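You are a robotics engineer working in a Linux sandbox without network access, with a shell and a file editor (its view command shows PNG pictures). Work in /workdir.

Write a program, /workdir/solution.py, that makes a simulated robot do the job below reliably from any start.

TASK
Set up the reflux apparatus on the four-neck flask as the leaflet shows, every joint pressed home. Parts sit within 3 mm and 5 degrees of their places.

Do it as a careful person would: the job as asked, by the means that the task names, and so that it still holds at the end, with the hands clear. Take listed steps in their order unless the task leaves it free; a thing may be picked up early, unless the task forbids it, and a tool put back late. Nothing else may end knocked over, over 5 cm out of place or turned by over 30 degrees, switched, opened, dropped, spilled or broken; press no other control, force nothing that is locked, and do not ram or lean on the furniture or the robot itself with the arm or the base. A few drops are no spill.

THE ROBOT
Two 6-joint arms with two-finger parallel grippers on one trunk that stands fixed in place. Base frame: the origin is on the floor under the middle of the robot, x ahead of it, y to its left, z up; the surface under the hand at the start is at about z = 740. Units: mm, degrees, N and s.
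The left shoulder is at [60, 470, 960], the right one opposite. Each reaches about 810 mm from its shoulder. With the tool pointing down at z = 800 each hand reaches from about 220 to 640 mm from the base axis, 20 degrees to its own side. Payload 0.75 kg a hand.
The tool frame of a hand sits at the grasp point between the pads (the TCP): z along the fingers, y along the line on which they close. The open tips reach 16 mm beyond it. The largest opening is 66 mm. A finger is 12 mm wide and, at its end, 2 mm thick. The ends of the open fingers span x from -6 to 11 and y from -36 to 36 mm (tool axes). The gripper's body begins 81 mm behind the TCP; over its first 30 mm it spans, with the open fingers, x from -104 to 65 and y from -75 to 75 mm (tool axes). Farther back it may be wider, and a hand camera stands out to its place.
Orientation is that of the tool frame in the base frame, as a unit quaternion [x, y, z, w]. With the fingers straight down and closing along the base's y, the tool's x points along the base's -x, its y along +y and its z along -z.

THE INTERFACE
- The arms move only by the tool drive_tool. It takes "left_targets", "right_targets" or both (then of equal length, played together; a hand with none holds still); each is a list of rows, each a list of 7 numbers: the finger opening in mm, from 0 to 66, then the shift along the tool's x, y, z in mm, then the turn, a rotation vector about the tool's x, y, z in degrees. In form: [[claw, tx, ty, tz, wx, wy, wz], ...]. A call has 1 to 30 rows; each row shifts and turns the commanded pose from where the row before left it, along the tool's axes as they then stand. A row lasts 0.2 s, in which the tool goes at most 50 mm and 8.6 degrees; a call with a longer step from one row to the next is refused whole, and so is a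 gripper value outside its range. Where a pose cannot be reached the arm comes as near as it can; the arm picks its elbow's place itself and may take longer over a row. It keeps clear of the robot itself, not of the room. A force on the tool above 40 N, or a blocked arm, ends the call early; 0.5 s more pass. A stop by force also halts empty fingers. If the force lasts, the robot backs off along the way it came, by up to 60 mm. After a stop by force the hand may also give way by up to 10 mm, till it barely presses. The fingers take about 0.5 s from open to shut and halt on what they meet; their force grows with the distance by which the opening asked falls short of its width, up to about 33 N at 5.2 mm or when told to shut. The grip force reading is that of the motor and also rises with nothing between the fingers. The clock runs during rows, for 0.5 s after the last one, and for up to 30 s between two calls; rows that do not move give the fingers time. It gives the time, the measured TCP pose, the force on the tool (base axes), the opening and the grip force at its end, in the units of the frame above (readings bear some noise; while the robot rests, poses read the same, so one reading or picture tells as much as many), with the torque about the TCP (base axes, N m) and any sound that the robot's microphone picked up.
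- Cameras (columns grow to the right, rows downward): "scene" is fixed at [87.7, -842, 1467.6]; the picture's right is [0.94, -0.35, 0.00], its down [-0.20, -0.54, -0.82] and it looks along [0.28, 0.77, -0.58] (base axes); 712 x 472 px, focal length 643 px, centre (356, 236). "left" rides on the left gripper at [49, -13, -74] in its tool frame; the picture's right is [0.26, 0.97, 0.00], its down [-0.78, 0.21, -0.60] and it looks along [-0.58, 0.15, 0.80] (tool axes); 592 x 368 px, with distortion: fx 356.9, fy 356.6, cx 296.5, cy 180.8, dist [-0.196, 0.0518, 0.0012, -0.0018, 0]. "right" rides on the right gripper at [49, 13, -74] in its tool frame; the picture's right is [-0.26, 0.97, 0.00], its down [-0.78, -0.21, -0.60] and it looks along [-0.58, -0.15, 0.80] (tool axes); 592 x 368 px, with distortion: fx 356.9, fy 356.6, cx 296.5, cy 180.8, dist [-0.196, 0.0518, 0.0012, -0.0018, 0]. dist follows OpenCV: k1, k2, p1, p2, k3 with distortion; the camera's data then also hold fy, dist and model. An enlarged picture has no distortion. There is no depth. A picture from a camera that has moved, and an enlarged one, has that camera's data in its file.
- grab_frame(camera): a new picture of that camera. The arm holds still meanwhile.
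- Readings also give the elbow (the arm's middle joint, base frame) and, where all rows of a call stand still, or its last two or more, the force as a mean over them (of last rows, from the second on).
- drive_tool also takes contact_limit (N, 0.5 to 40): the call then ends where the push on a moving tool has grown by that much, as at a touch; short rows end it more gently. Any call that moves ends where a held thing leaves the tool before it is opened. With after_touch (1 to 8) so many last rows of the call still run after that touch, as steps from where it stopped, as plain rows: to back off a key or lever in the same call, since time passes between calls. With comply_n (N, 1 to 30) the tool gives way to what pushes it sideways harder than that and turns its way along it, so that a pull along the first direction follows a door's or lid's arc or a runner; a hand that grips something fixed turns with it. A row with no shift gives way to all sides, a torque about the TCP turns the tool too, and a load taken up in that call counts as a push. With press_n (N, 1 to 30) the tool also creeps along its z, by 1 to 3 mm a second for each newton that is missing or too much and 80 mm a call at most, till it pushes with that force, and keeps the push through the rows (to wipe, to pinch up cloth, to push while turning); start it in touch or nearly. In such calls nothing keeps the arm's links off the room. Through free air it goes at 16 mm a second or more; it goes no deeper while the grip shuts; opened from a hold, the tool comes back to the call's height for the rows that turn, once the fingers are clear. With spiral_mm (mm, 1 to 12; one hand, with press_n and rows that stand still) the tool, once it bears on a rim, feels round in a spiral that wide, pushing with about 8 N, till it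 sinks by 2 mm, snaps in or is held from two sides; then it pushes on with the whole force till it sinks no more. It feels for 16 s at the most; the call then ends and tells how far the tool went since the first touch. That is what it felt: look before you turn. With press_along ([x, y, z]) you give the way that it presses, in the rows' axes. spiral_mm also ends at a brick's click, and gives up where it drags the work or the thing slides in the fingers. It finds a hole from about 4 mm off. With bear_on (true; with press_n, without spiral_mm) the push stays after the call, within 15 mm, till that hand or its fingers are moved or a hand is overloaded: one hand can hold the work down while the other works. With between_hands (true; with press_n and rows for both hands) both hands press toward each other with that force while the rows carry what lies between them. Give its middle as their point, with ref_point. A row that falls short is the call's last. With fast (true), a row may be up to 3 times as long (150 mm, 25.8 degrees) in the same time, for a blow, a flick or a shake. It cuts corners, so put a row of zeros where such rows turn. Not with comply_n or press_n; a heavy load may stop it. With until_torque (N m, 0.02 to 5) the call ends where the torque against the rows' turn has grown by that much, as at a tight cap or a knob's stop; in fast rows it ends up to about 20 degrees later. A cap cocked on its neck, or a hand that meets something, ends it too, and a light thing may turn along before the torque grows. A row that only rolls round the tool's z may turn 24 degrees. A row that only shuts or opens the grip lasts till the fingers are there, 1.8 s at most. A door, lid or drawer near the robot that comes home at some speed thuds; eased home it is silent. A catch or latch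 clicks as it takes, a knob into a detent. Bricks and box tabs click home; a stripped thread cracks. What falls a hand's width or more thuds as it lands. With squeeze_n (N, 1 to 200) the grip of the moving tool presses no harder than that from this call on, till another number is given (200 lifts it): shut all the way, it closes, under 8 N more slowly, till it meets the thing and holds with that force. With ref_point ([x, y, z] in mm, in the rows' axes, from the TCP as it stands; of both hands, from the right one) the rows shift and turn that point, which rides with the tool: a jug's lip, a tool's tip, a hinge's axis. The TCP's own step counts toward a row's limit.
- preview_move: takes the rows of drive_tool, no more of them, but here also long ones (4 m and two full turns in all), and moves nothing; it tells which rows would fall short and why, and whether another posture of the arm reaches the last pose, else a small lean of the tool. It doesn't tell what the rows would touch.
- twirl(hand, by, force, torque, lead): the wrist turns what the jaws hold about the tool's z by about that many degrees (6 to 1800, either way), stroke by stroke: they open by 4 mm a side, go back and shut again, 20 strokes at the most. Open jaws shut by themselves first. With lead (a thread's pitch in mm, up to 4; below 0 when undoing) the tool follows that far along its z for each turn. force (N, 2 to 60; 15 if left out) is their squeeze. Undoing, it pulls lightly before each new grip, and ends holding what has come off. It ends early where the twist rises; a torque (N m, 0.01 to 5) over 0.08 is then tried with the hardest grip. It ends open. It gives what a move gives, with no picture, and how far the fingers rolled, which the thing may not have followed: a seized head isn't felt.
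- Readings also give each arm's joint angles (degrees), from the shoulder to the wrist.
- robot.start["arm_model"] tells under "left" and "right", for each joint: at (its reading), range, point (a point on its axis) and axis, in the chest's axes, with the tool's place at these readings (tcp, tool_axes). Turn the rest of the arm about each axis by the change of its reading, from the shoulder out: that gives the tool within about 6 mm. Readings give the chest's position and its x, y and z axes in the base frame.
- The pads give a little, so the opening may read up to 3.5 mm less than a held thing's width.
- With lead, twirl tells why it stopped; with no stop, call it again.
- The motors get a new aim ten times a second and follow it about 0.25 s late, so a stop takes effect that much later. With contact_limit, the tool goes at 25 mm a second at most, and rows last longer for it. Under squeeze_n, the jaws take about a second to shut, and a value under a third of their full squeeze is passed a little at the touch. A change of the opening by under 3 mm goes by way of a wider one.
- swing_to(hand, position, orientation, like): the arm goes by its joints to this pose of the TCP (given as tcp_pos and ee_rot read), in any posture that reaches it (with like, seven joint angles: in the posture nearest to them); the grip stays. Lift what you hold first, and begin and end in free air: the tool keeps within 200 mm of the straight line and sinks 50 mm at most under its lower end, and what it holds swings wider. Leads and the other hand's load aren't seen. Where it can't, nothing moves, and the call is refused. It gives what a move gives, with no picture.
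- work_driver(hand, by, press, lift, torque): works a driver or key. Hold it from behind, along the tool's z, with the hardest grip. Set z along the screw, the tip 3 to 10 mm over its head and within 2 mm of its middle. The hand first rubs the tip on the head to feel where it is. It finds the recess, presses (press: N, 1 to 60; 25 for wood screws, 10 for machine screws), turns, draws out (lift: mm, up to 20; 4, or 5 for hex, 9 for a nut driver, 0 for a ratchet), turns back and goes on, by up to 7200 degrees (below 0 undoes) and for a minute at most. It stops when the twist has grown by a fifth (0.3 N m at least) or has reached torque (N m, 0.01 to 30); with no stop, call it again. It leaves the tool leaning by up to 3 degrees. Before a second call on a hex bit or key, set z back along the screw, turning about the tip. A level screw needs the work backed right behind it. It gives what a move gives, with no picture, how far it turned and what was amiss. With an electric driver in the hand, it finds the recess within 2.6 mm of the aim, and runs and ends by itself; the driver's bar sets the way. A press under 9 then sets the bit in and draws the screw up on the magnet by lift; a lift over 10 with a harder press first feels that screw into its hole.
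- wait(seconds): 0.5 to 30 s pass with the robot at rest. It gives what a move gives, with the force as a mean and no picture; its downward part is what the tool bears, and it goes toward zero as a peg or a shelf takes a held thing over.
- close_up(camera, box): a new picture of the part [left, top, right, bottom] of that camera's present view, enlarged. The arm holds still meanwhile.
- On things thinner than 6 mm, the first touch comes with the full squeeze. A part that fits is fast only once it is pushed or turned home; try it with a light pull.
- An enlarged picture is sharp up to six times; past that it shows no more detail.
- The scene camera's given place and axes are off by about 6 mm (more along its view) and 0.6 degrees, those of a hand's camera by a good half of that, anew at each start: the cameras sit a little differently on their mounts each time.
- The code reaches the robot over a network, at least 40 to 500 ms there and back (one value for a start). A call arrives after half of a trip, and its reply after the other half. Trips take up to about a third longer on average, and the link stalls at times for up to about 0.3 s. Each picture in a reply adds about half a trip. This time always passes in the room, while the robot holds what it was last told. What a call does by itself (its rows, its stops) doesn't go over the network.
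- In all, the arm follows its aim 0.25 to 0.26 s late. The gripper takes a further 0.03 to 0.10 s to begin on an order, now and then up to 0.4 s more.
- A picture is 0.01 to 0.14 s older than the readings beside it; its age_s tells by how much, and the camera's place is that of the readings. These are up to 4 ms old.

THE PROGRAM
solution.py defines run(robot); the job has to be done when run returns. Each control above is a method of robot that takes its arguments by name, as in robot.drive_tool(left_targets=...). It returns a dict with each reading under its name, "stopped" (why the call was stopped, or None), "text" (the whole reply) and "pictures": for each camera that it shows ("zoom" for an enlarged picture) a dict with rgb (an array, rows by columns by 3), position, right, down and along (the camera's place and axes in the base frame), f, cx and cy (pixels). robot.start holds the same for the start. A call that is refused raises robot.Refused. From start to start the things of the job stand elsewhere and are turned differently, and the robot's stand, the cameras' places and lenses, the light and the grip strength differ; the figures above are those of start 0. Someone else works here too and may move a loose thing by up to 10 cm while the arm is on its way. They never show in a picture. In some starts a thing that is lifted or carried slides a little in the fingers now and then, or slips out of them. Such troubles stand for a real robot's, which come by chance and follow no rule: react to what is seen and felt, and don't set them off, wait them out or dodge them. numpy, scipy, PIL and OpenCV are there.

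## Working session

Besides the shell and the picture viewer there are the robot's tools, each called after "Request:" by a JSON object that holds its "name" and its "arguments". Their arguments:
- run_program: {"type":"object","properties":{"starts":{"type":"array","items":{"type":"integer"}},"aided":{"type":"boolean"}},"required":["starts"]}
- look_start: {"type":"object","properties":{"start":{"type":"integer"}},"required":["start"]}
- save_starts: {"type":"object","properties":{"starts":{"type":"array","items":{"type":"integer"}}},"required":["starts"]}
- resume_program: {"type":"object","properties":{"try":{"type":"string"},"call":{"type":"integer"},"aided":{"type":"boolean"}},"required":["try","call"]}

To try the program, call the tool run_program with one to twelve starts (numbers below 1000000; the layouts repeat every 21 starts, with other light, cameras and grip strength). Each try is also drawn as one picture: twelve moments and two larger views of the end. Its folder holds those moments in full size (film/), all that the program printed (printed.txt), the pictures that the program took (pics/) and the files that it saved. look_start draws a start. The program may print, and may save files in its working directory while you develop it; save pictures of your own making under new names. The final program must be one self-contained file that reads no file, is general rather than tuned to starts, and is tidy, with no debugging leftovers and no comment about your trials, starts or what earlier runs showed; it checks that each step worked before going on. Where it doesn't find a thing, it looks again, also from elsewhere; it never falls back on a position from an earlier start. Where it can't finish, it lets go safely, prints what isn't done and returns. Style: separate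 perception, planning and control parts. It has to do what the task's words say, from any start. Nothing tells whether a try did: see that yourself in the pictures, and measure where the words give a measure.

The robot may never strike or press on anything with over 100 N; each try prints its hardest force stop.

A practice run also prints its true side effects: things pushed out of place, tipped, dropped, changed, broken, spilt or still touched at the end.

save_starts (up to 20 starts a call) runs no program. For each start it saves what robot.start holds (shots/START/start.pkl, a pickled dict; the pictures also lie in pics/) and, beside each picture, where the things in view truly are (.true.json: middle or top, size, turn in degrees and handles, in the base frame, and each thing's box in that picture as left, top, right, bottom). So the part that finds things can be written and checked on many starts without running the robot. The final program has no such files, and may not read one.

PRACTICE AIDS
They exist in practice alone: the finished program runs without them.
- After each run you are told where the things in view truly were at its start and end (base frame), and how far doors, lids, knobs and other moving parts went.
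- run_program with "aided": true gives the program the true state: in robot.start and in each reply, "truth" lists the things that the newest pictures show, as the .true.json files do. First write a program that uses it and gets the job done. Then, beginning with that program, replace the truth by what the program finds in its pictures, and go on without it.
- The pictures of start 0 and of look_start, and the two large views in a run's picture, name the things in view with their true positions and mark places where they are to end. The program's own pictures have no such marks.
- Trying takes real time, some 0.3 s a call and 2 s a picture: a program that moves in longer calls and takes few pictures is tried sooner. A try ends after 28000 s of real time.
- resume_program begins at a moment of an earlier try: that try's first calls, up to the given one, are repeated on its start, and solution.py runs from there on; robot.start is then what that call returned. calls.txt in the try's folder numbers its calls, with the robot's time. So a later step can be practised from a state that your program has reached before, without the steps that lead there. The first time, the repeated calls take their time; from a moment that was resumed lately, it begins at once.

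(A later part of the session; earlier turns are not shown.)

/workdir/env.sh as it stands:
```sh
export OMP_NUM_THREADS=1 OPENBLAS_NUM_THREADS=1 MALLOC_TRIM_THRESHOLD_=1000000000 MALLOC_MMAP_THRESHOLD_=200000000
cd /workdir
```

View /workdir/tmp/v.png

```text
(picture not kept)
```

```bash
cd /workdir; . ./env.sh; cat src/40_space.py src/38_watch.py
```

```text
# --------------------------------------------------------------------------
# Planning: paths, grasps, viewpoints and places
# --------------------------------------------------------------------------
class Space:
    """How far one arm, with its opening and its load, stays from everything else."""

    FAR = 40.0
    LEAST_ROOM = 6.0
    SINGULAR = 12.0
    NEAREST_LOAD = 235.0

    def __init__(self, kinematics, hand, obstacles, opening, load=None):
        self.kinematics, self.obstacles = kinematics, obstacles
        balls = hand_balls(hand, opening)
        self.bulky = balls[balls[:, 2] < -70][:-3]
        self.load = np.zeros((0, 4)) if load is None else load
        self.centres = np.r_[balls[:, :3], self.load[:, :3]]
        self.radii = np.r_[balls[:, 3] + balls[:, 4], self.load[:, 3]]

    def _free(self, centres, radii):
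        return self.obstacles.distance(centres, radii, self.FAR).min(-1)

    def hand_clearance(self, tool):
        return self._free(carry(tool, self.centres), self.radii)

    def arm_clearance(self, q):
        """Of the links from the room, and of the hand from its own arm; negative past a joint's end."""
        room = self.kinematics.room(q)
        tool, links, radius = link_balls(self.kinematics, np.nan_to_num(q))
        own = np.r_[self.bulky[:, :4], self.load]
        apart = norm(carry(tool, own[:, :3])[..., None, :] - links[..., None, 1:, :]) - own[:, 3:] - radius
        behind = carry(tool, self.centres[[0, -1]])[..., 0].min(-1) - 40
        free = np.minimum.reduce([self._free(links, radius + 12), 5 * apart.min((-1, -2)), behind])
        return np.where(room > self.LEAST_ROOM, free, -50.0)

    def clearance(self, q):
        return np.minimum(self.arm_clearance(q), self.hand_clearance(self.kinematics.forward(np.nan_to_num(q))))

    def steady(self, q):
        """Whether postures keep away from a stretched wrist, where small moves need large turns."""
        return np.abs(np.nan_to_num(q[..., 4])) > self.SINGULAR + 4


class Router:
    """Grows two trees of postures toward each other, then cuts the path short."""

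    REACH = np.array([7.0, 7.0, 6.0, 3.0, 3.5, 1.5])    # mm of travel for each degree
    CROSSING = np.array([0.7, 0.7, 0.7, 2.5, 0, 0])     # how slow other joints must be where the wrist passes straight

    def __init__(self, space, start, goal, berth):
        self.space, self.ends, self.berth = space, np.array([start, goal]), berth
        self.slack = np.clip(space.clearance(self.ends), -15, berth ** 2 / 40) - 1
        self.places = self._landmarks(self.ends)
        self.least_bend = min(space.SINGULAR, np.abs(self.ends[:, 4]).min() - 1)

    def _landmarks(self, q):
        return carry(self.space.kinematics.forward(q), [(0, 0, 0), (-90, 0, -110), (0, 70, -80)])

    def _length(self, step):
        return norm(step * self.REACH)

    def _clear_share(self, a, b):
        """The share of the way from a to b that keeps its distance, which grows away from the ends."""
        count = int(self._length(b - a) / 14) + 1
        q = a + (b - a) * np.arange(1, count + 1)[:, None] / count
        away = norm(self._landmarks(q)[:, None] - self.places).max(-1)
        fine = self.space.clearance(q) >= np.minimum((self.slack + self.berth * away / 140).min(1), self.berth)
        bent = np.abs(q[:, 4]) > self.least_bend
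        if (np.abs(b - a) * self.CROSSING).max() > abs(b[4] - a[4]):
            fine &= bent
        if len(self.space.load):
            loads = carry(self.space.kinematics.forward(np.r_[self.ends, q]), self.space.load[:, :3].mean(0))
            fine &= loads[2:, 0] > min(self.space.NEAREST_LOAD + 40, loads[:2, 0].min() - 10)
        halts = np.nonzero(bent[:count if fine.all() else max(0, fine.argmin() - 1)])[0]
        return (halts.max(initial=-1) + 1) / count

    def _sample(self, rng):
        share = rng.random()
        spread = rng.choice([0.25, 0.6, 1.2]) * np.array([25, 25, 25, 40, 40, 50])
        q = self.ends[0] + share * (self.ends[1] - self.ends[0]) + spread * rng.normal(size=6) - [0, 8, 4, 0, 0, 0]
        if self.ends[0, 4] * self.ends[1, 4] > 0 and self.berth > 20:
            q[4] = np.copysign(q[4], self.ends[0, 4])
        return q

    def _grow(self, tree, target):
        nearest = min(tree, key=lambda path: self._length(path[-1] - target))
        share = self._clear_share(nearest[-1], target)
        if share > 0:
            tree.append(nearest + [nearest[-1] + share * (target - nearest[-1])])
        return share

    def search(self, rng, tries):
        if self._clear_share(*self.ends) == 1:
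            return list(self.ends)
        trees = [[[self.ends[0]]], [[self.ends[1]]]]
        for turn in range(tries):
            first, second = trees[turn % 2], trees[1 - turn % 2]
            if self._grow(first, self._sample(rng)) > 0 and self._grow(second, first[-1][-1]) == 1:
                return self._shorten(trees[0][-1] + trees[1][-1][-2::-1], rng)
        return None

    def _shorten(self, path, rng):
        for _ in range(30):
            if len(path) < 3:
                break
            i, j = sorted(rng.choice(len(path) - 1, 2, replace=False))
            a, b = (path[k] + share * (path[k + 1] - path[k]) for k, share in zip((i, j), rng.random(2)))
            if abs(a[4]) > self.least_bend and self._clear_share(a, b) == 1:
                path = path[:i + 1] + [a, b] + path[j + 1:]
        k = 1
        while k < len(path) - 1:
            if self._clear_share(path[k - 1], path[k + 1]) == 1:
                del path[k]
            else:
                k += 1
        return path
class Watch:
    """Takes pictures, and keeps the world's estimate in step with them."""

    SCALE = 2.3                                 # pixels for each mm that an enlarged picture should have
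    CREEP = (0.03, 0.03, 0.03, 0.06, 0.06, 0.06)    # degrees by which the joints' errors differ between postures
    FOUND = {True: (4, 4, 4, 4, 4, 12), False: (6, 6, 0.5, 0.1, 0.1, 3)}    # spread of a part, or of furniture

    def __init__(self, body):
        start = body.robot.start
        self.body, self.world, self.finder = body, World(start), MarkFinder()
        self.lenses = {camera: Picture(camera, data) for camera, data in start['pictures'].items()}

    @property
    def postures(self):
        return {hand: arm.q for hand, arm in self.body.arms.items()}

    def _view(self, picture):
        openings = {hand: arm.width for hand, arm in self.body.arms.items()}
        return View(picture, self.finder.find(picture), self.postures, openings)

    def first_views(self):
        return [self._view(picture) for picture in self.lenses.values()]

    def _box(self, camera, points, margin):
        """The part of a camera's view that holds the points and is worth enlarging, or None."""
        lens, seen = self.lenses[camera], carry(inverse(self.world.eye(camera, self.postures)), points)
        pixels, scale = np.clip(lens.pixels(seen), 0, lens.size), lens.focal[0] / max(seen[:, 2].mean(), 1)
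        zoom = min(*lens.size / (np.ptp(pixels, axis=0) + 2 * margin * scale), self.SCALE / scale, 6)
        half = lens.size / zoom / 2
        middle = np.clip((pixels.min(0) + pixels.max(0)) / 2, half, lens.size - half)
        return [float(edge) for edge in (*middle - half, *middle + half)] if zoom > 1.25 else None

    def take(self, camera, points=None, margin=30.0):
        """A view from a camera, enlarged about the points if any are given."""
        box = None if points is None else self._box(camera, points, margin)
        if box:
            return self._view(Picture(camera, self.body.call('close_up', camera=camera, box=box)['pictures']['zoom']))
        return self._view(Picture(camera, self.body.call('grab_frame', camera=camera)['pictures'][camera]))

    def marks_of(self, name):
        return carry(self.world.frame(name, self.postures), SHAPES[name].mark_points)

    def overview(self):
        """Enlarged views of the whole work place from the scene camera."""
        middle = self.world.frame('stand')[1, 3] if 'stand' in self.world.anchors else -50
        bands = [np.transpose(combinations((260, 600), middle + np.array(span), (TABLE, TABLE + 150)))
                 for span in ((-330, -100), (-130, 100), (80, 380))]
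        return [self.take('scene', corners, 0) for corners in bands]

    def absorb(self, views, sought=None):
        for hand in HANDS:
            self.world.loosen((hand, 'joints'), self.CREEP)
        self.world.absorb(views, sought=sought)

    def evidence(self, name, views):
        return sum((self.world.evidence(name, view) for view in views), Evidence())

    def settles(self, name, views):
        """Whether the views leave no doubt about where a thing is."""
        if name not in self.world.anchors:
            return False
        each = [self.world.evidence(name, view) for view in views]
        total, telling = sum(each, Evidence()), sum(some.shown >= 2 and some.fidelity > 0.6 for some in each)
        well_seen = telling >= 2 and total.shown > 0.45 * total.due
        return name in FURNITURE or (well_seen and self.world.vagueness(name) < 1.5)

    def _place(self, name, frame, slack):
        self.world.put(name, frame, np.array(self.FOUND[name in PARTS]) * (slack / 4) ** 0.7)

    def recognise(self, name, views):
        """Places a thing afresh by the views, or else forgets it."""
        frames = [*Search(self.world, views).candidates(name, 3.0, least=1.0 if name in PARTS else 0.4)]
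        if name in PARTS:
            frames += [frame @ pose(about(0, 180), PARTS[name].length * UP) for frame in frames[:2]]
        if name in self.world.anchors:
            frames.insert(1, self.world.frame(name))
        best, merit = None, 0.0
        for frame in frames:
            self._place(name, frame, 3.0)
            self.world.fit(name, views)
            evidence = self.evidence(name, views)
            if evidence.confirms and evidence.merit > merit:
                best, merit = (frame, self.world.estimate), evidence.merit
            if merit > 0.92:
                break
        self.world.forget(name)
        if best:
            self._place(name, best[0], 3.0)
            self.world.estimate = best[1]

    def take_stock(self, views):
        """Starts the estimate afresh from views of the whole work place, whose cameras are still in doubt."""
        world = self.world
        world.restart()
        for names, slack, edges in ((['stand'], 16.0, False), (SHAPES, 8.0, False), (SHAPES, 4.0, True)):
            world.widen()
            for name in names:
                for frame in Search(world, views).candidates(name, slack)[:1] if name not in world.anchors else ():
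                    self._place(name, frame, slack)
            if 'stand' not in world.anchors:
                return
            world.absorb(views, edges)
            for name in [name for name in world.anchors if name != 'stand' and not self.evidence(name, views).confirms]:
                world.forget(name)
        for name in [name for name in SHAPES if name not in world.anchors]:
            self.recognise(name, views)
        world.clutter = Search(world, views).clutter(self.postures)
```

```bash
cd /workdir; . ./env.sh; cat src/37_search.py | sed -n '/def clutter/,$p'; cat tmp/clr.py; cat src/15_shapes.py | sed -n '/class Solids/,/^class [A-Z]/p' | head -70; grep -n "clutter" src/*.py | grep -v 95_
```

```text
    def clutter(self, postures):
        """Solids for the things nearby that are not of the job."""
        known, solids = self.world.solids(postures), Solids()
        tray = [(place, 88, 15) for place in self.at_height(LABELS.index('tray'), TABLE + 14)]
        others = [(place, 42, max(place[2] - TABLE, 15))
                  for place in self.crossings(LABELS.index('clutter'), 5, 25, 14)]
        for place, radius, height in tray + others:
            if height < 100 and known.distance(place, far=80) > 55:
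                solids += Solids(upright(*place[:2], TABLE + height, 0), (radius, -1, height, 0, 0))
        return solids
"""run view call hand: nearest balls at a call"""
import sys; sys.path.insert(0,'/workdir/tmp')
from rs import *
run,vi,n,hand=sys.argv[1],int(sys.argv[2]),int(sys.argv[3]),sys.argv[4]
w,p,V=state(run,vi); f=open(glob.glob('runs/'+run+'*')[0]+'/calls.pkl','rb'); C={}
try:
    while 1: c=pickle.load(f); C[c['n']]=c
except EOFError: pass
r=C[n]['r']; K=w.kinematics(hand); q=w.nominal[hand].read(r,hand); T=K.forward(q); B=hand_balls(hand,r[hand+'_grip_width']); print('tool',T.round(2)); P=dict(p.postures); P[hand]=q
out=[]
for name in [*w.anchors,'table']:
    if w.holders.get(name): continue
    S=TABLETOP if name=='table' else SHAPES[name].solids.at(w.frame(name)); d=S.distance(carry(T,B[:,:3]),B[:,3],100)
    out+=[(round(float(d[i]),1),name,B[i].round(1).tolist(),carry(T,B[i,:3]).round().tolist()) for i in np.argsort(d)[:3]]
    _,L,rad=link_balls(K,q); d=S.distance(L,rad,100); out.append((round(float(d.min()),1),name,'link',int(d.argmin())))
for o in sorted(out,key=lambda o:o[0])[:9]: print(o)
print('F',r[hand+'_ft_force'],'M',r[hand+'_moment'],{k:w.frame(k)[:3,3].round(1).tolist() for k in('stand','leaflet')},heading(w.frame('leaflet')[:3,0]))
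src/15_shapes.py:179:LABELS = sorted({label for shape in SHAPES.values() for label, _ in shape.marks}) + ['clutter', 'tray']
src/35_world.py:67:        self.anchors, self.holders, self.seated, self.clutter = {}, {}, set(), Solids()
src/35_world.py:145:                   self.clutter)
src/37_search.py:93:    def clutter(self, postures):
src/37_search.py:98:                  for place in self.crossings(LABELS.index('clutter'), 5, 25, 14)]
src/38_watch.py:107:        world.clutter = Search(world, views).clutter(self.postures)
```

```bash
cd /workdir; . ./env.sh; cat src/47_planner.py
```

```text
class Surroundings:
    """What stands in the arms' way, for the world as it is known."""

    FIELD = (0.8, 0.48)     # tangents of the half angles that a hand's camera sees
    REAR = 620.0            # until the leaflet is seen, the arms keep off a whole row of sheets this far ahead

    def __init__(self, world, arms):
        self.world, self.arms = world, arms
        self.rng = np.random.default_rng(0)
        self.lacking = set()        # things that have not been found, and so may stand anywhere
        self.parked = {hand: self._parking(hand) for hand in HANDS}

    def _parking(self, hand):
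        """A folded posture, out of the other arm's way, in which an arm hides least from the scene camera."""
        inward = 1 if hand == 'right' else -1
        postures = [np.array([inward * swing, -35.0, 125, 0, 70, 0]) for swing in (-10, 82, -45, -82)]
        places = np.transpose(combinations((280, 400, 520), np.arange(-400, 351, 50), TABLE + np.array([20, 140, 300])))
        weights, eye = np.exp(-((places[:, 1] + 50) / 300) ** 2), self.world.eye('scene', self.postures)[:3, 3]
        screens = [arm_solids(self.world.kinematics(hand), hand, q, Arm.WIDEST) for q in postures]
        hidden = [np.average(~in_sight(places, eye, screen), weights=weights) for screen in screens]
        return postures[np.argmin(hidden + 0.008 * np.arange(len(postures)))]

    @property
    def postures(self):
        return {hand: arm.q for hand, arm in self.arms.items()}

    def room(self, without=()):
        """All that stands in the way, but for the arms and what they hold."""
        held = [name for name, holder in self.world.holders.items() if holder]
        solids = self.world.solids(self.postures, [*without, *held]) + PLATFORM + TABLETOP
        seen = 'leaflet' in self.world.anchors
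        x, y = self.world.frame('leaflet')[:2, 3] if seen else (self.REAR, 0)
        for beside in (-700, 700) if seen else (-700, -280, 0, 280, 700):
            solids += SHAPES['leaflet'].solids.at(upright(x, y + beside, TABLE, 0))
        return solids + Solids(pose(place=(x + 197, 0, 1000)), (100, 1500, 1000, 0, 0))

    def load(self, hand):
        """Balls, in the tool's frame, that cover what a hand holds."""
        loads = [np.c_[carry(self.world.local(name), SHAPES[name].balls[:, :3]), SHAPES[name].balls[:, 3]]
                 for name, holder in self.world.holders.items() if holder == hand]
        return np.concatenate([np.zeros((0, 4)), *loads])

    def arm(self, hand, loaded=True):
        """An arm, with its load or without, as it stands in the other's way."""
        kinematics, arm, load = self.world.kinematics(hand), self.arms[hand], self.load(hand)
        solids = arm_solids(kinematics, hand, arm.q, arm.width, margin=float(loaded))
        return solids + Solids.balls(carry(kinematics.forward(arm.q), load[:, :3]), load[:, 3]) if loaded else solids

    def space(self, hand, also=Solids()):
        obstacles = self.room() + self.arm(other(hand)) + also
        kinematics = self.world.kinematics(hand).admitting(self.arms[hand].q, Space.LEAST_ROOM + 1)
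        return Space(kinematics, hand, obstacles, self.arms[hand].width, self.load(hand))

    def _unseen(self):
        """The layer above the table in which lacking things may stand."""
        heights = [SHAPES[name].length + 20 if name in PARTS else 250 for name in self.lacking]
        return Solids(pose(place=(500, 0, TABLE)), (300, 1500, max(heights), 0, 0)) if heights else Solids()

    def route(self, hand, posture, efforts=((150, 28), (300, 28), (300, 18), (600, 12))):
        """Corner postures of a clear way for an arm, or None. An effort is a number of tries and a berth."""
        space, start = self.space(hand, self._unseen()), self.arms[hand].q
        if space.clearance(np.array([start, posture])).min() < -10:
            space = self.space(hand)
        routes = (Router(space, start, posture, berth).search(self.rng, tries) for tries, berth in efforts)
        return next(filter(None, routes), None)

    def stand_off(self, reach, distances):
        """The distances and postures at which a hand stops on its straight way in: far off if it can, and near."""
        kinematics, backs = self.world.kinematics(reach.hand), np.arange(BACK, max(distances) + 1, 5)
        path = [reach.posture]
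        for back in backs:
            path.append(kinematics.nearest(lifted(reach.tool, -back), path[-1]))
        obstacles = self.room() + self.arm(other(reach.hand))
        space = Space(kinematics, reach.hand, obstacles, reach.opening)
        clearances = space.clearance(np.array(path[1:]))
        free = np.logical_and.accumulate((clearances > min(clearances[0] - 2, 8)) & space.steady(np.array(path[1:])))
        far = [(backs[i], path[i + 1]) for i in np.nonzero(free & np.isin(backs, distances))[0][-1:]]
        return far + [(BACK, path[1])]

    def sweep(self, reach):
        """An arm as it will stand when it has put a part down, and when it has drawn back."""
        kinematics = self.world.kinematics(reach.hand)
        path = kinematics.nearest(lifted(reach.tool, [0, -BACK]), reach.posture)
        return sum((arm_solids(kinematics, reach.hand, q, reach.opening) for q in path), Solids())

    def viewpoints(self, hand, points, about_things=(), doubt=np.eye(3), also=Solids(), nearest=230.0):
        """Postures, the best first, from which a hand's camera sees the points and lessens a doubt most."""
        count, kinematics, arm, middle = 1500, self.world.kinematics(hand), self.arms[hand], points.mean(0)
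        bearing, dip, roll, aside, over, away = self.rng.uniform(
            (-180, 0, -180, -0.15, -0.25, nearest), (180, 80, 180, 0.15, -0.05, nearest + 250), (count, 6)).T
        turns = about(2, bearing) @ about(1, 90 + dip) @ about(2, np.where(np.arange(count) % 3, roll / 4 - 90, roll))
        sights = np.einsum('nij,nj->ni', turns, unit(np.c_[aside, over, np.ones(count)]))
        eyes = pose(turns, middle - away[:, None] * sights)
        q = kinematics.postures(eyes @ inverse(self.world.mount(hand))).reshape(-1, 6)
        space = self.space(hand, also + self._unseen())
        q = q[(kinematics.room(q) > 10) & space.steady(q)]
        q = q[space.clearance(q) > 25]
        eyes = kinematics.forward(q) @ self.world.mount(hand)
        places, seen = eyes[:, :3, 3], carry(inverse(eyes), points).reshape(-1, 3)
        shown = (np.abs(seen[:, :2]) < seen[:, 2:] * self.FIELD).all(1)
        shown &= in_sight(seen, np.zeros(3), finger_solids(hand, Arm.WIDEST).at(inverse(self.world.mount(hand))))
        screens = self.world.solids(self.postures, about_things) + self.arm(other(hand), loaded=False)
        shown &= in_sight(np.tile(points, (len(q), 1)), np.repeat(places, len(points), 0), screens, clear=3)
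        along = unit(middle - places)
        gain = 8 * (np.eye(3) - along[:, :, None] * along[:, None]) / np.trace(doubt)
        left = np.trace(np.linalg.solve(np.eye(3) + doubt @ gain, doubt), axis1=1, axis2=2) / np.trace(doubt)
        merits = 3 * (shown.reshape(-1, len(points)).mean(1) - left)
        merits -= norm(middle - places) / 400 + norm(q - arm.q) / 300
        return [(merits[i], hand, q[i]) for i in np.argsort(-merits)[:4]]


class Planner(Surroundings):
    """Chooses the part to move next, and the hand, the grasp and the place for it."""

    def __init__(self, world, arms):
        super().__init__(world, arms)
        self.tried = []     # the reaches that were made since a part last came home

    def _supposing(self, seated=(), gone=(), placed=None):
        """A planner for the world with some parts home, taken away or placed elsewhere."""
        planner = copy.copy(self)
        planner.world = copy.deepcopy(self.world)
        for name in seated:
            planner.world.put(name, planner.seat(name), np.ones(6))
        for name in gone:
            planner.world.forget(name)
        for name, frame in (placed or {}).items():
            planner.world.put(name, frame, np.ones(6))
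        return planner

    def _some(self, merits, count):
        """The indices of a varied choice among the good ones."""
        order = np.argsort(-merits - self.rng.uniform(0, 1.5, len(merits)))[:count]
        return order[merits[order] > NO_WAY / 2]

    def _assessor(self, hand, name, slack=0.0):
        beside = arm_solids(self.world.kinematics(other(hand)), other(hand), self.parked[other(hand)], Arm.WIDEST)
        obstacles = self.room([name]) + beside
        return Assessor(self.world.kinematics(hand), hand, self.arms[hand].q, obstacles, slack, self.tried)

    def _in_hand(self, name):
        hand = self.world.holders[name]
        return hand, inverse(self.world.local(name)), self.arms[hand].width + 1

    def _balls(self, name, frames):
        return carry(frames, SHAPES[name].balls[:, :3]), SHAPES[name].balls[:, 3]

    def seat(self, name):
        """The frame that a part has when it is home."""
        host, socket = SEATS[name]
        mouth = self.world.frame(host) @ SHAPES[host].sockets[socket]
        return lifted(mouth, -PARTS[name].depth) @ pose(about(2, FACINGS.get(name, 0)))

    def turn_off_seat(self, name):
        """By how many degrees a part is turned about its axis from the way that it should face."""
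        return heading((inverse(self.seat(name)) @ self.world.frame(name))[:3, 0])

    def snapped_frame(self, name):
        """The seat, turned about its axis as the part stands in it."""
        return self.seat(name) @ pose(about(2, self.turn_off_seat(name)))

    def off_seat(self, name):
        """By how many mm and degrees a part lies off its seat."""
        frame, seat = self.world.frame(name), self.seat(name)
        return norm(carry(frame - seat, PARTS[name].depth * UP)), angle_between(frame[:3, 2], seat[:3, 2])

    def in_socket(self, name):
        distance, angle = self.off_seat(name)
        return distance < 12 and angle < 12

    def _loose(self, but=None):
        return [name for name in PARTS if name in self.world.anchors and not self.world.holders[name] and name != but]

    def _burdened(self, name):
        """Whether another part rests on this one."""
        centres, radii = self._balls(name, self.world.frame(name))
        for second in self._loose(name):
            others, sizes = self._balls(second, self.world.frame(second))
            between = others[:, None] - centres
            gaps = norm(between) - radii - sizes[:, None]
            if gaps.min() < 2 and unit(between.reshape(-1, 3)[gaps.argmin()])[2] > 0.5:
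                return True
        return False

    def way_out(self, name):
        """The straight move that frees a part from where it rests, or None."""
        frame = self.world.frame(name)
        if self._burdened(name):
            return None
        sleeves = [self.world.frame(host) @ mouth for host in self.world.anchors
                   for mouth in SHAPES[host].sockets.values() if host != name and not self.world.holders[host]]
        for x, y, z in (carry(inverse(frame), mouth[:3, 3]) for mouth in sleeves):
            if np.hypot(x, y) < 8 and 0 < z < PARTS[name].depth + 5:
                return frame[:3, 2] * (z + HOVER)
        bearing, lean = combinations(np.arange(0, 360, 30), (0, 25, 50))
        lifts = 35 * (about(2, bearing) @ about(1, lean))[..., 2]
        frames = shifted(frame, lifts[:, None] * np.array([0.15, 0.3, 0.65, 1])[:, None])
        gaps = self.world.solids(self.postures, [name]).distance(*self._balls(name, frames), far=8).min(-1)
        return lifts[(gaps.sum(1) - lean / 8).argmax()]

    def _picks(self, name, fine):
        """Both hands' options for picking a part up, if there is any."""
        lift = self.way_out(name)
        picks = [self._assessor(hand, name).options(name, self.world.frame(name), grasps_of(name, fine), lift)
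                 for hand in HANDS if lift is not None]
        return [options for options in picks if options.possible.any()]

    def _can_pick(self, name):
        return bool(self._picks(name, False) or self._picks(name, True))

    def in_the_way(self, todo):
        """The part that has to be set aside first, so that each can be picked up in its turn; or None."""
        for i, name in enumerate(todo):
            if self._supposing(seated=todo[:i])._can_pick(name):
                continue
            if self._can_pick(name):
                return name
            centres, radii = self._balls(name, self.world.frame(name))
            near = sorted((second for second in todo if second != name), key=lambda second: SHAPES[second].solids.at(
                self.world.frame(second)).distance(centres, radii, 300).min())
            for gone in (near[:1], near[1:2], near[:2], near[:3]):
                if gone and self._supposing(gone=gone)._can_pick(name):
                    return next(filter(self._can_pick, gone), None)
        return None

    def _at_seat(self, hand, name, frames, grasps, slack=0.0):
        lift = self.seat(name)[:3, 2] * (PARTS[name].depth + HOVER)
        return self._assessor(hand, name, slack).options(name, frames, grasps, lift)

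    def _seating_merits(self, hand, name, faced, grasps, wanted):
        """For each wanted grasp, how well it would bring the part home."""
        merits = np.full(len(wanted), NO_WAY)
        tried = wanted if faced else np.isin(grasps.kinds, grasps.kinds[wanted])
        merits[tried] = self._at_seat(hand, name, self.seat(name), grasps[tried]).merits + grasps.merits[tried]
        best_of_kind = np.full(len(wanted), NO_WAY)
        np.maximum.at(best_of_kind, grasps.kinds, merits)
        return merits if faced else best_of_kind[grasps.kinds]

    def seating(self, name, faced):
        """How the hand that holds a part brings it home, or None."""
        hand, hold, width = self._in_hand(name)
        frames = self.seat(name) @ pose(about(2, np.arange(0, 1 if faced else 360, 5)))
        reach = self._at_seat(hand, name, frames, Grasps.repeated(hold, width, len(frames)), slack=2.0).best()
        return reach and replace(reach, host=SEATS[name][0], direct=True)

    def _for_passing(self, name, faced, picks):
        """For each of a hand's picks, how well the other hand could take over and bring the part home."""
        grasps = grasps_of(name)
        seats = self._seating_merits(other(picks.hand), name, faced, grasps, np.ones(len(grasps.kinds), bool))
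        onward, takers = np.zeros(len(picks.merits)), self._some(seats, 150)
        for i in self._some(picks.merits + picks.grasps.merits, 25):
            gaps = shared_gaps(picks.hand, picks.grasps.holds[i], picks.grasps.widths[i], grasps[takers])
            onward[i] = np.max((seats[takers] + gaps / 3)[gaps > 2], initial=0)
        return onward + picks.grasps.merits

    def picking(self, name, faced, homeward=True):
        """How to pick a part up, best so that the same grasp brings it home, or else aside; or None."""
        picks = []
        for fine in (False, True):
            picks = self._picks(name, fine) or picks
            found = [options.best(self._seating_merits(options.hand, name, faced, options.grasps, options.possible)
                                  if homeward else self._for_resting(name, options)) for options in picks]
            if any(found):
                return replace(max(filter(None, found), key=lambda reach: reach.merit), direct=homeward)
        found = [options.best(self._for_passing(name, faced, options)) for options in picks]
        return max(found, key=lambda reach: reach.merit, default=None)

    def still_fits(self, name, reach):
        """Whether a held part can go to its place as it now sits in the fingers."""
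        hand, hold, width = self._in_hand(name)
        step = gap(reach.tool, reach.frame @ hold)
        if norm(step[:3]) > 15 or norm(step[3:]) > 12:
            return False
        grasps = Grasps.repeated(hold, width, 1)
        options = self._assessor(hand, name, slack=3.0).options(name, reach.frame, grasps, reach.lift)
        return options.possible[0] or (norm(step[:3]) < 2.5 and norm(step[3:]) < 2.5)

    def handover(self, name, faced):
        """The giver's and the taker's reach for passing a part to the other hand in the air, or None."""
        giver, hold, width = self._in_hand(name)
        taker, grasps, room = other(giver), grasps_of(name), self.room([name])
        seats = self._seating_merits(taker, name, faced, grasps, np.ones(len(grasps.kinds), bool))
        onward = np.where(seats > NO_WAY / 2, seats, grasps.merits - 4)
        some = self._some(onward, 2500)
        gaps = shared_gaps(giver, hold, width, grasps[some])
        onward = np.where(gaps > 3, onward[some] + gaps / 3, NO_WAY)
        middles = self.rng.uniform((270, -260, 860), (430, 260, 1120), (5000, 3))
        frames = lifted(pose(Rotation.random(len(middles), self.rng).as_matrix(), middles), -hold[2, 3])
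        frames = frames[room.distance(*self._balls(name, frames)).min(1) > 35]
        giving, taking = (Assessor(self.world.kinematics(hand), hand, self.arms[hand].q, room, slack)
                          for hand, slack in ((giver, 2.0), (taker, 0.0)))
        gifts = giving.options(name, frames, Grasps.repeated(hold, width, len(frames)), 0 * UP)
        a, b = combinations(self._some(gifts.merits, 150), self._some(onward, 40))
        takes = taking.options(name, frames[a], grasps[some[b]], 0 * UP)
        for i in self._some(gifts.merits[a] + takes.merits + onward[b], 60):
            gift, take = (replace(reach, opening=reach.width + Assessor.SPARES[1])
                          for reach in (gifts.reach(a[i]), takes.reach(i)))
            if self._links_clear(gift, take) and self._links_clear(take, gift):
                return gift, replace(take, direct=seats[some[b[i]]] > NO_WAY / 2)
        return None

    def _links_clear(self, moving, resting):
        """Whether the links of an arm that comes or goes straight keep clear of the other arm."""
        kinematics = self.world.kinematics(moving.hand)
        path = kinematics.nearest(lifted(moving.tool, [0, -BACK]), moving.posture)
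        standing = arm_solids(self.world.kinematics(resting.hand), resting.hand, resting.posture, resting.opening)
        return Space(kinematics, moving.hand, standing, moving.opening).arm_clearance(path).min() > 10

    def _table_places(self, name):
        """Free places for a part, standing or lying on the table, and their merits."""
        shape, around = PARTS[name], self.world.solids(self.postures, [name])
        x, y, yaw, roll, fall = self.rng.uniform((-150, -310, 0, 0, 0), (130, 320, 360, 360, 9), (6000, 5)).T
        tilt = self.rng.choice([90, 0] if name != 'thermometer' else [90], len(x))
        frames = lifted(upright(x, y, 0, yaw) @ pose(about(1, tilt) @ about(2, roll)), -shape.middle)
        steady = np.where(tilt, 1 - fall / 4, 2 if shape.length < 100 else -1)
        for rolls in ([0], np.arange(0, 360, 45)):
            frames = (frames[:400 if len(rolls) > 1 else None, None] @ pose(about(2, rolls))).reshape(-1, 4, 4)
            tilt, fall, steady = (np.repeat(some, len(rolls))[:len(frames)] for some in (tilt, fall, steady))
            centres, radii = self._balls(name, frames)
            frames[:, 2, 3] = np.where(tilt, frames[:, 2, 3] - (centres[..., 2] - radii).min(1) + fall, 0)
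            free = around.distance(*self._balls(name, self.world.frame('stand') @ frames)).min(1)
            good = (free > 20) & (centres[..., 0].min(1) > -165) & (np.abs(centres[..., 1]).max(1) < 330)
            frames, tilt, fall, steady, free = (some[good] for some in (frames, tilt, fall, steady, free))
        return self.world.frame('stand') @ frames, free / 50 + steady

    def _rests(self, name, origin):
        """Free places for a part, best away from where it came from: their hosts, frames and merits."""
        frames, merits = self._table_places(name)
        hosts = ['stand'] * len(frames)
        for host, place in CUPS.get(PARTS[name].foot, ()):
            if host in self.world.anchors:
                turned = self.world.frame(host) @ upright(*place, np.arange(0, 360, 10))
                free = self.world.solids(self.postures, [name, host]).distance(*self._balls(name, turned)).min(1)
                hosts, frames = hosts + [host] * len(turned), np.r_[frames, turned]
                merits = np.r_[merits, np.where(free > 15, free / 50 + 4, NO_WAY)]
        middles = carry(frames, PARTS[name].middle * UP)[:, :2]
        merits -= 20 * (norm(middles - carry(origin, PARTS[name].middle * UP)[:2]) < 60)
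        for second in ['stand', *self._loose(name)]:
            apart = norm(middles - carry(self.world.frame(second), SHAPES[second].middle * UP)[:2])
            merits -= np.maximum((190 if second == 'stand' else 130) - apart, 0) / 20
        return hosts, frames, merits - np.abs(middles[:, 1] - self.seat(name)[1, 3]) / 200

    def _at_rests(self, hand, name, frames, hold, width):
        lift = UP * (min(PARTS[name].depth, 70) + HOVER)
        grasps = Grasps.repeated(hold, width, len(frames))
        return self._assessor(hand, name, slack=1.0).options(name, frames, grasps, lift)

    def _for_resting(self, name, picks):
        """For each of a hand's picks, how well it could set the part down elsewhere."""
        _, frames, merits = self._rests(name, self.world.frame(name))
        onward = np.full(len(picks.merits), -30.0)
        for i in self._some(picks.merits + picks.grasps.merits, 16):
            options = self._at_rests(picks.hand, name, frames, picks.grasps.holds[i], picks.grasps.widths[i])
            onward[i] = np.sort(np.r_[[-25.0] * 4, np.maximum(options.merits + merits, -25)])[-4:].mean()
        return onward + picks.grasps.merits

    def resting(self, name, todo, faced, origin):
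        """How the hand that holds a part sets it down, best where it can be taken straight home from; or None."""
        hand, hold, width = self._in_hand(name)
        hosts, frames, merits = self._rests(name, origin)
        options = self._at_rests(hand, name, frames, hold, width)
        middles = carry(frames, PARTS[name].middle * UP)[:, :2]
        merits, first = merits + options.merits, None
        for _ in range(6):
            if merits.max(initial=NO_WAY) < NO_WAY / 2:
                break
            i = merits.argmax()
            reach = replace(options.reach(i), host=hosts[i], merit=merits[i])
            later = self._supposing(seated=todo[:todo.index(name)], placed={name: frames[i]}).picking(name, faced)
            if later and later.direct:
                return replace(reach, direct=True)
            first = first or reach
            merits[norm(middles - middles[i]) < 70] = NO_WAY
        return first
```

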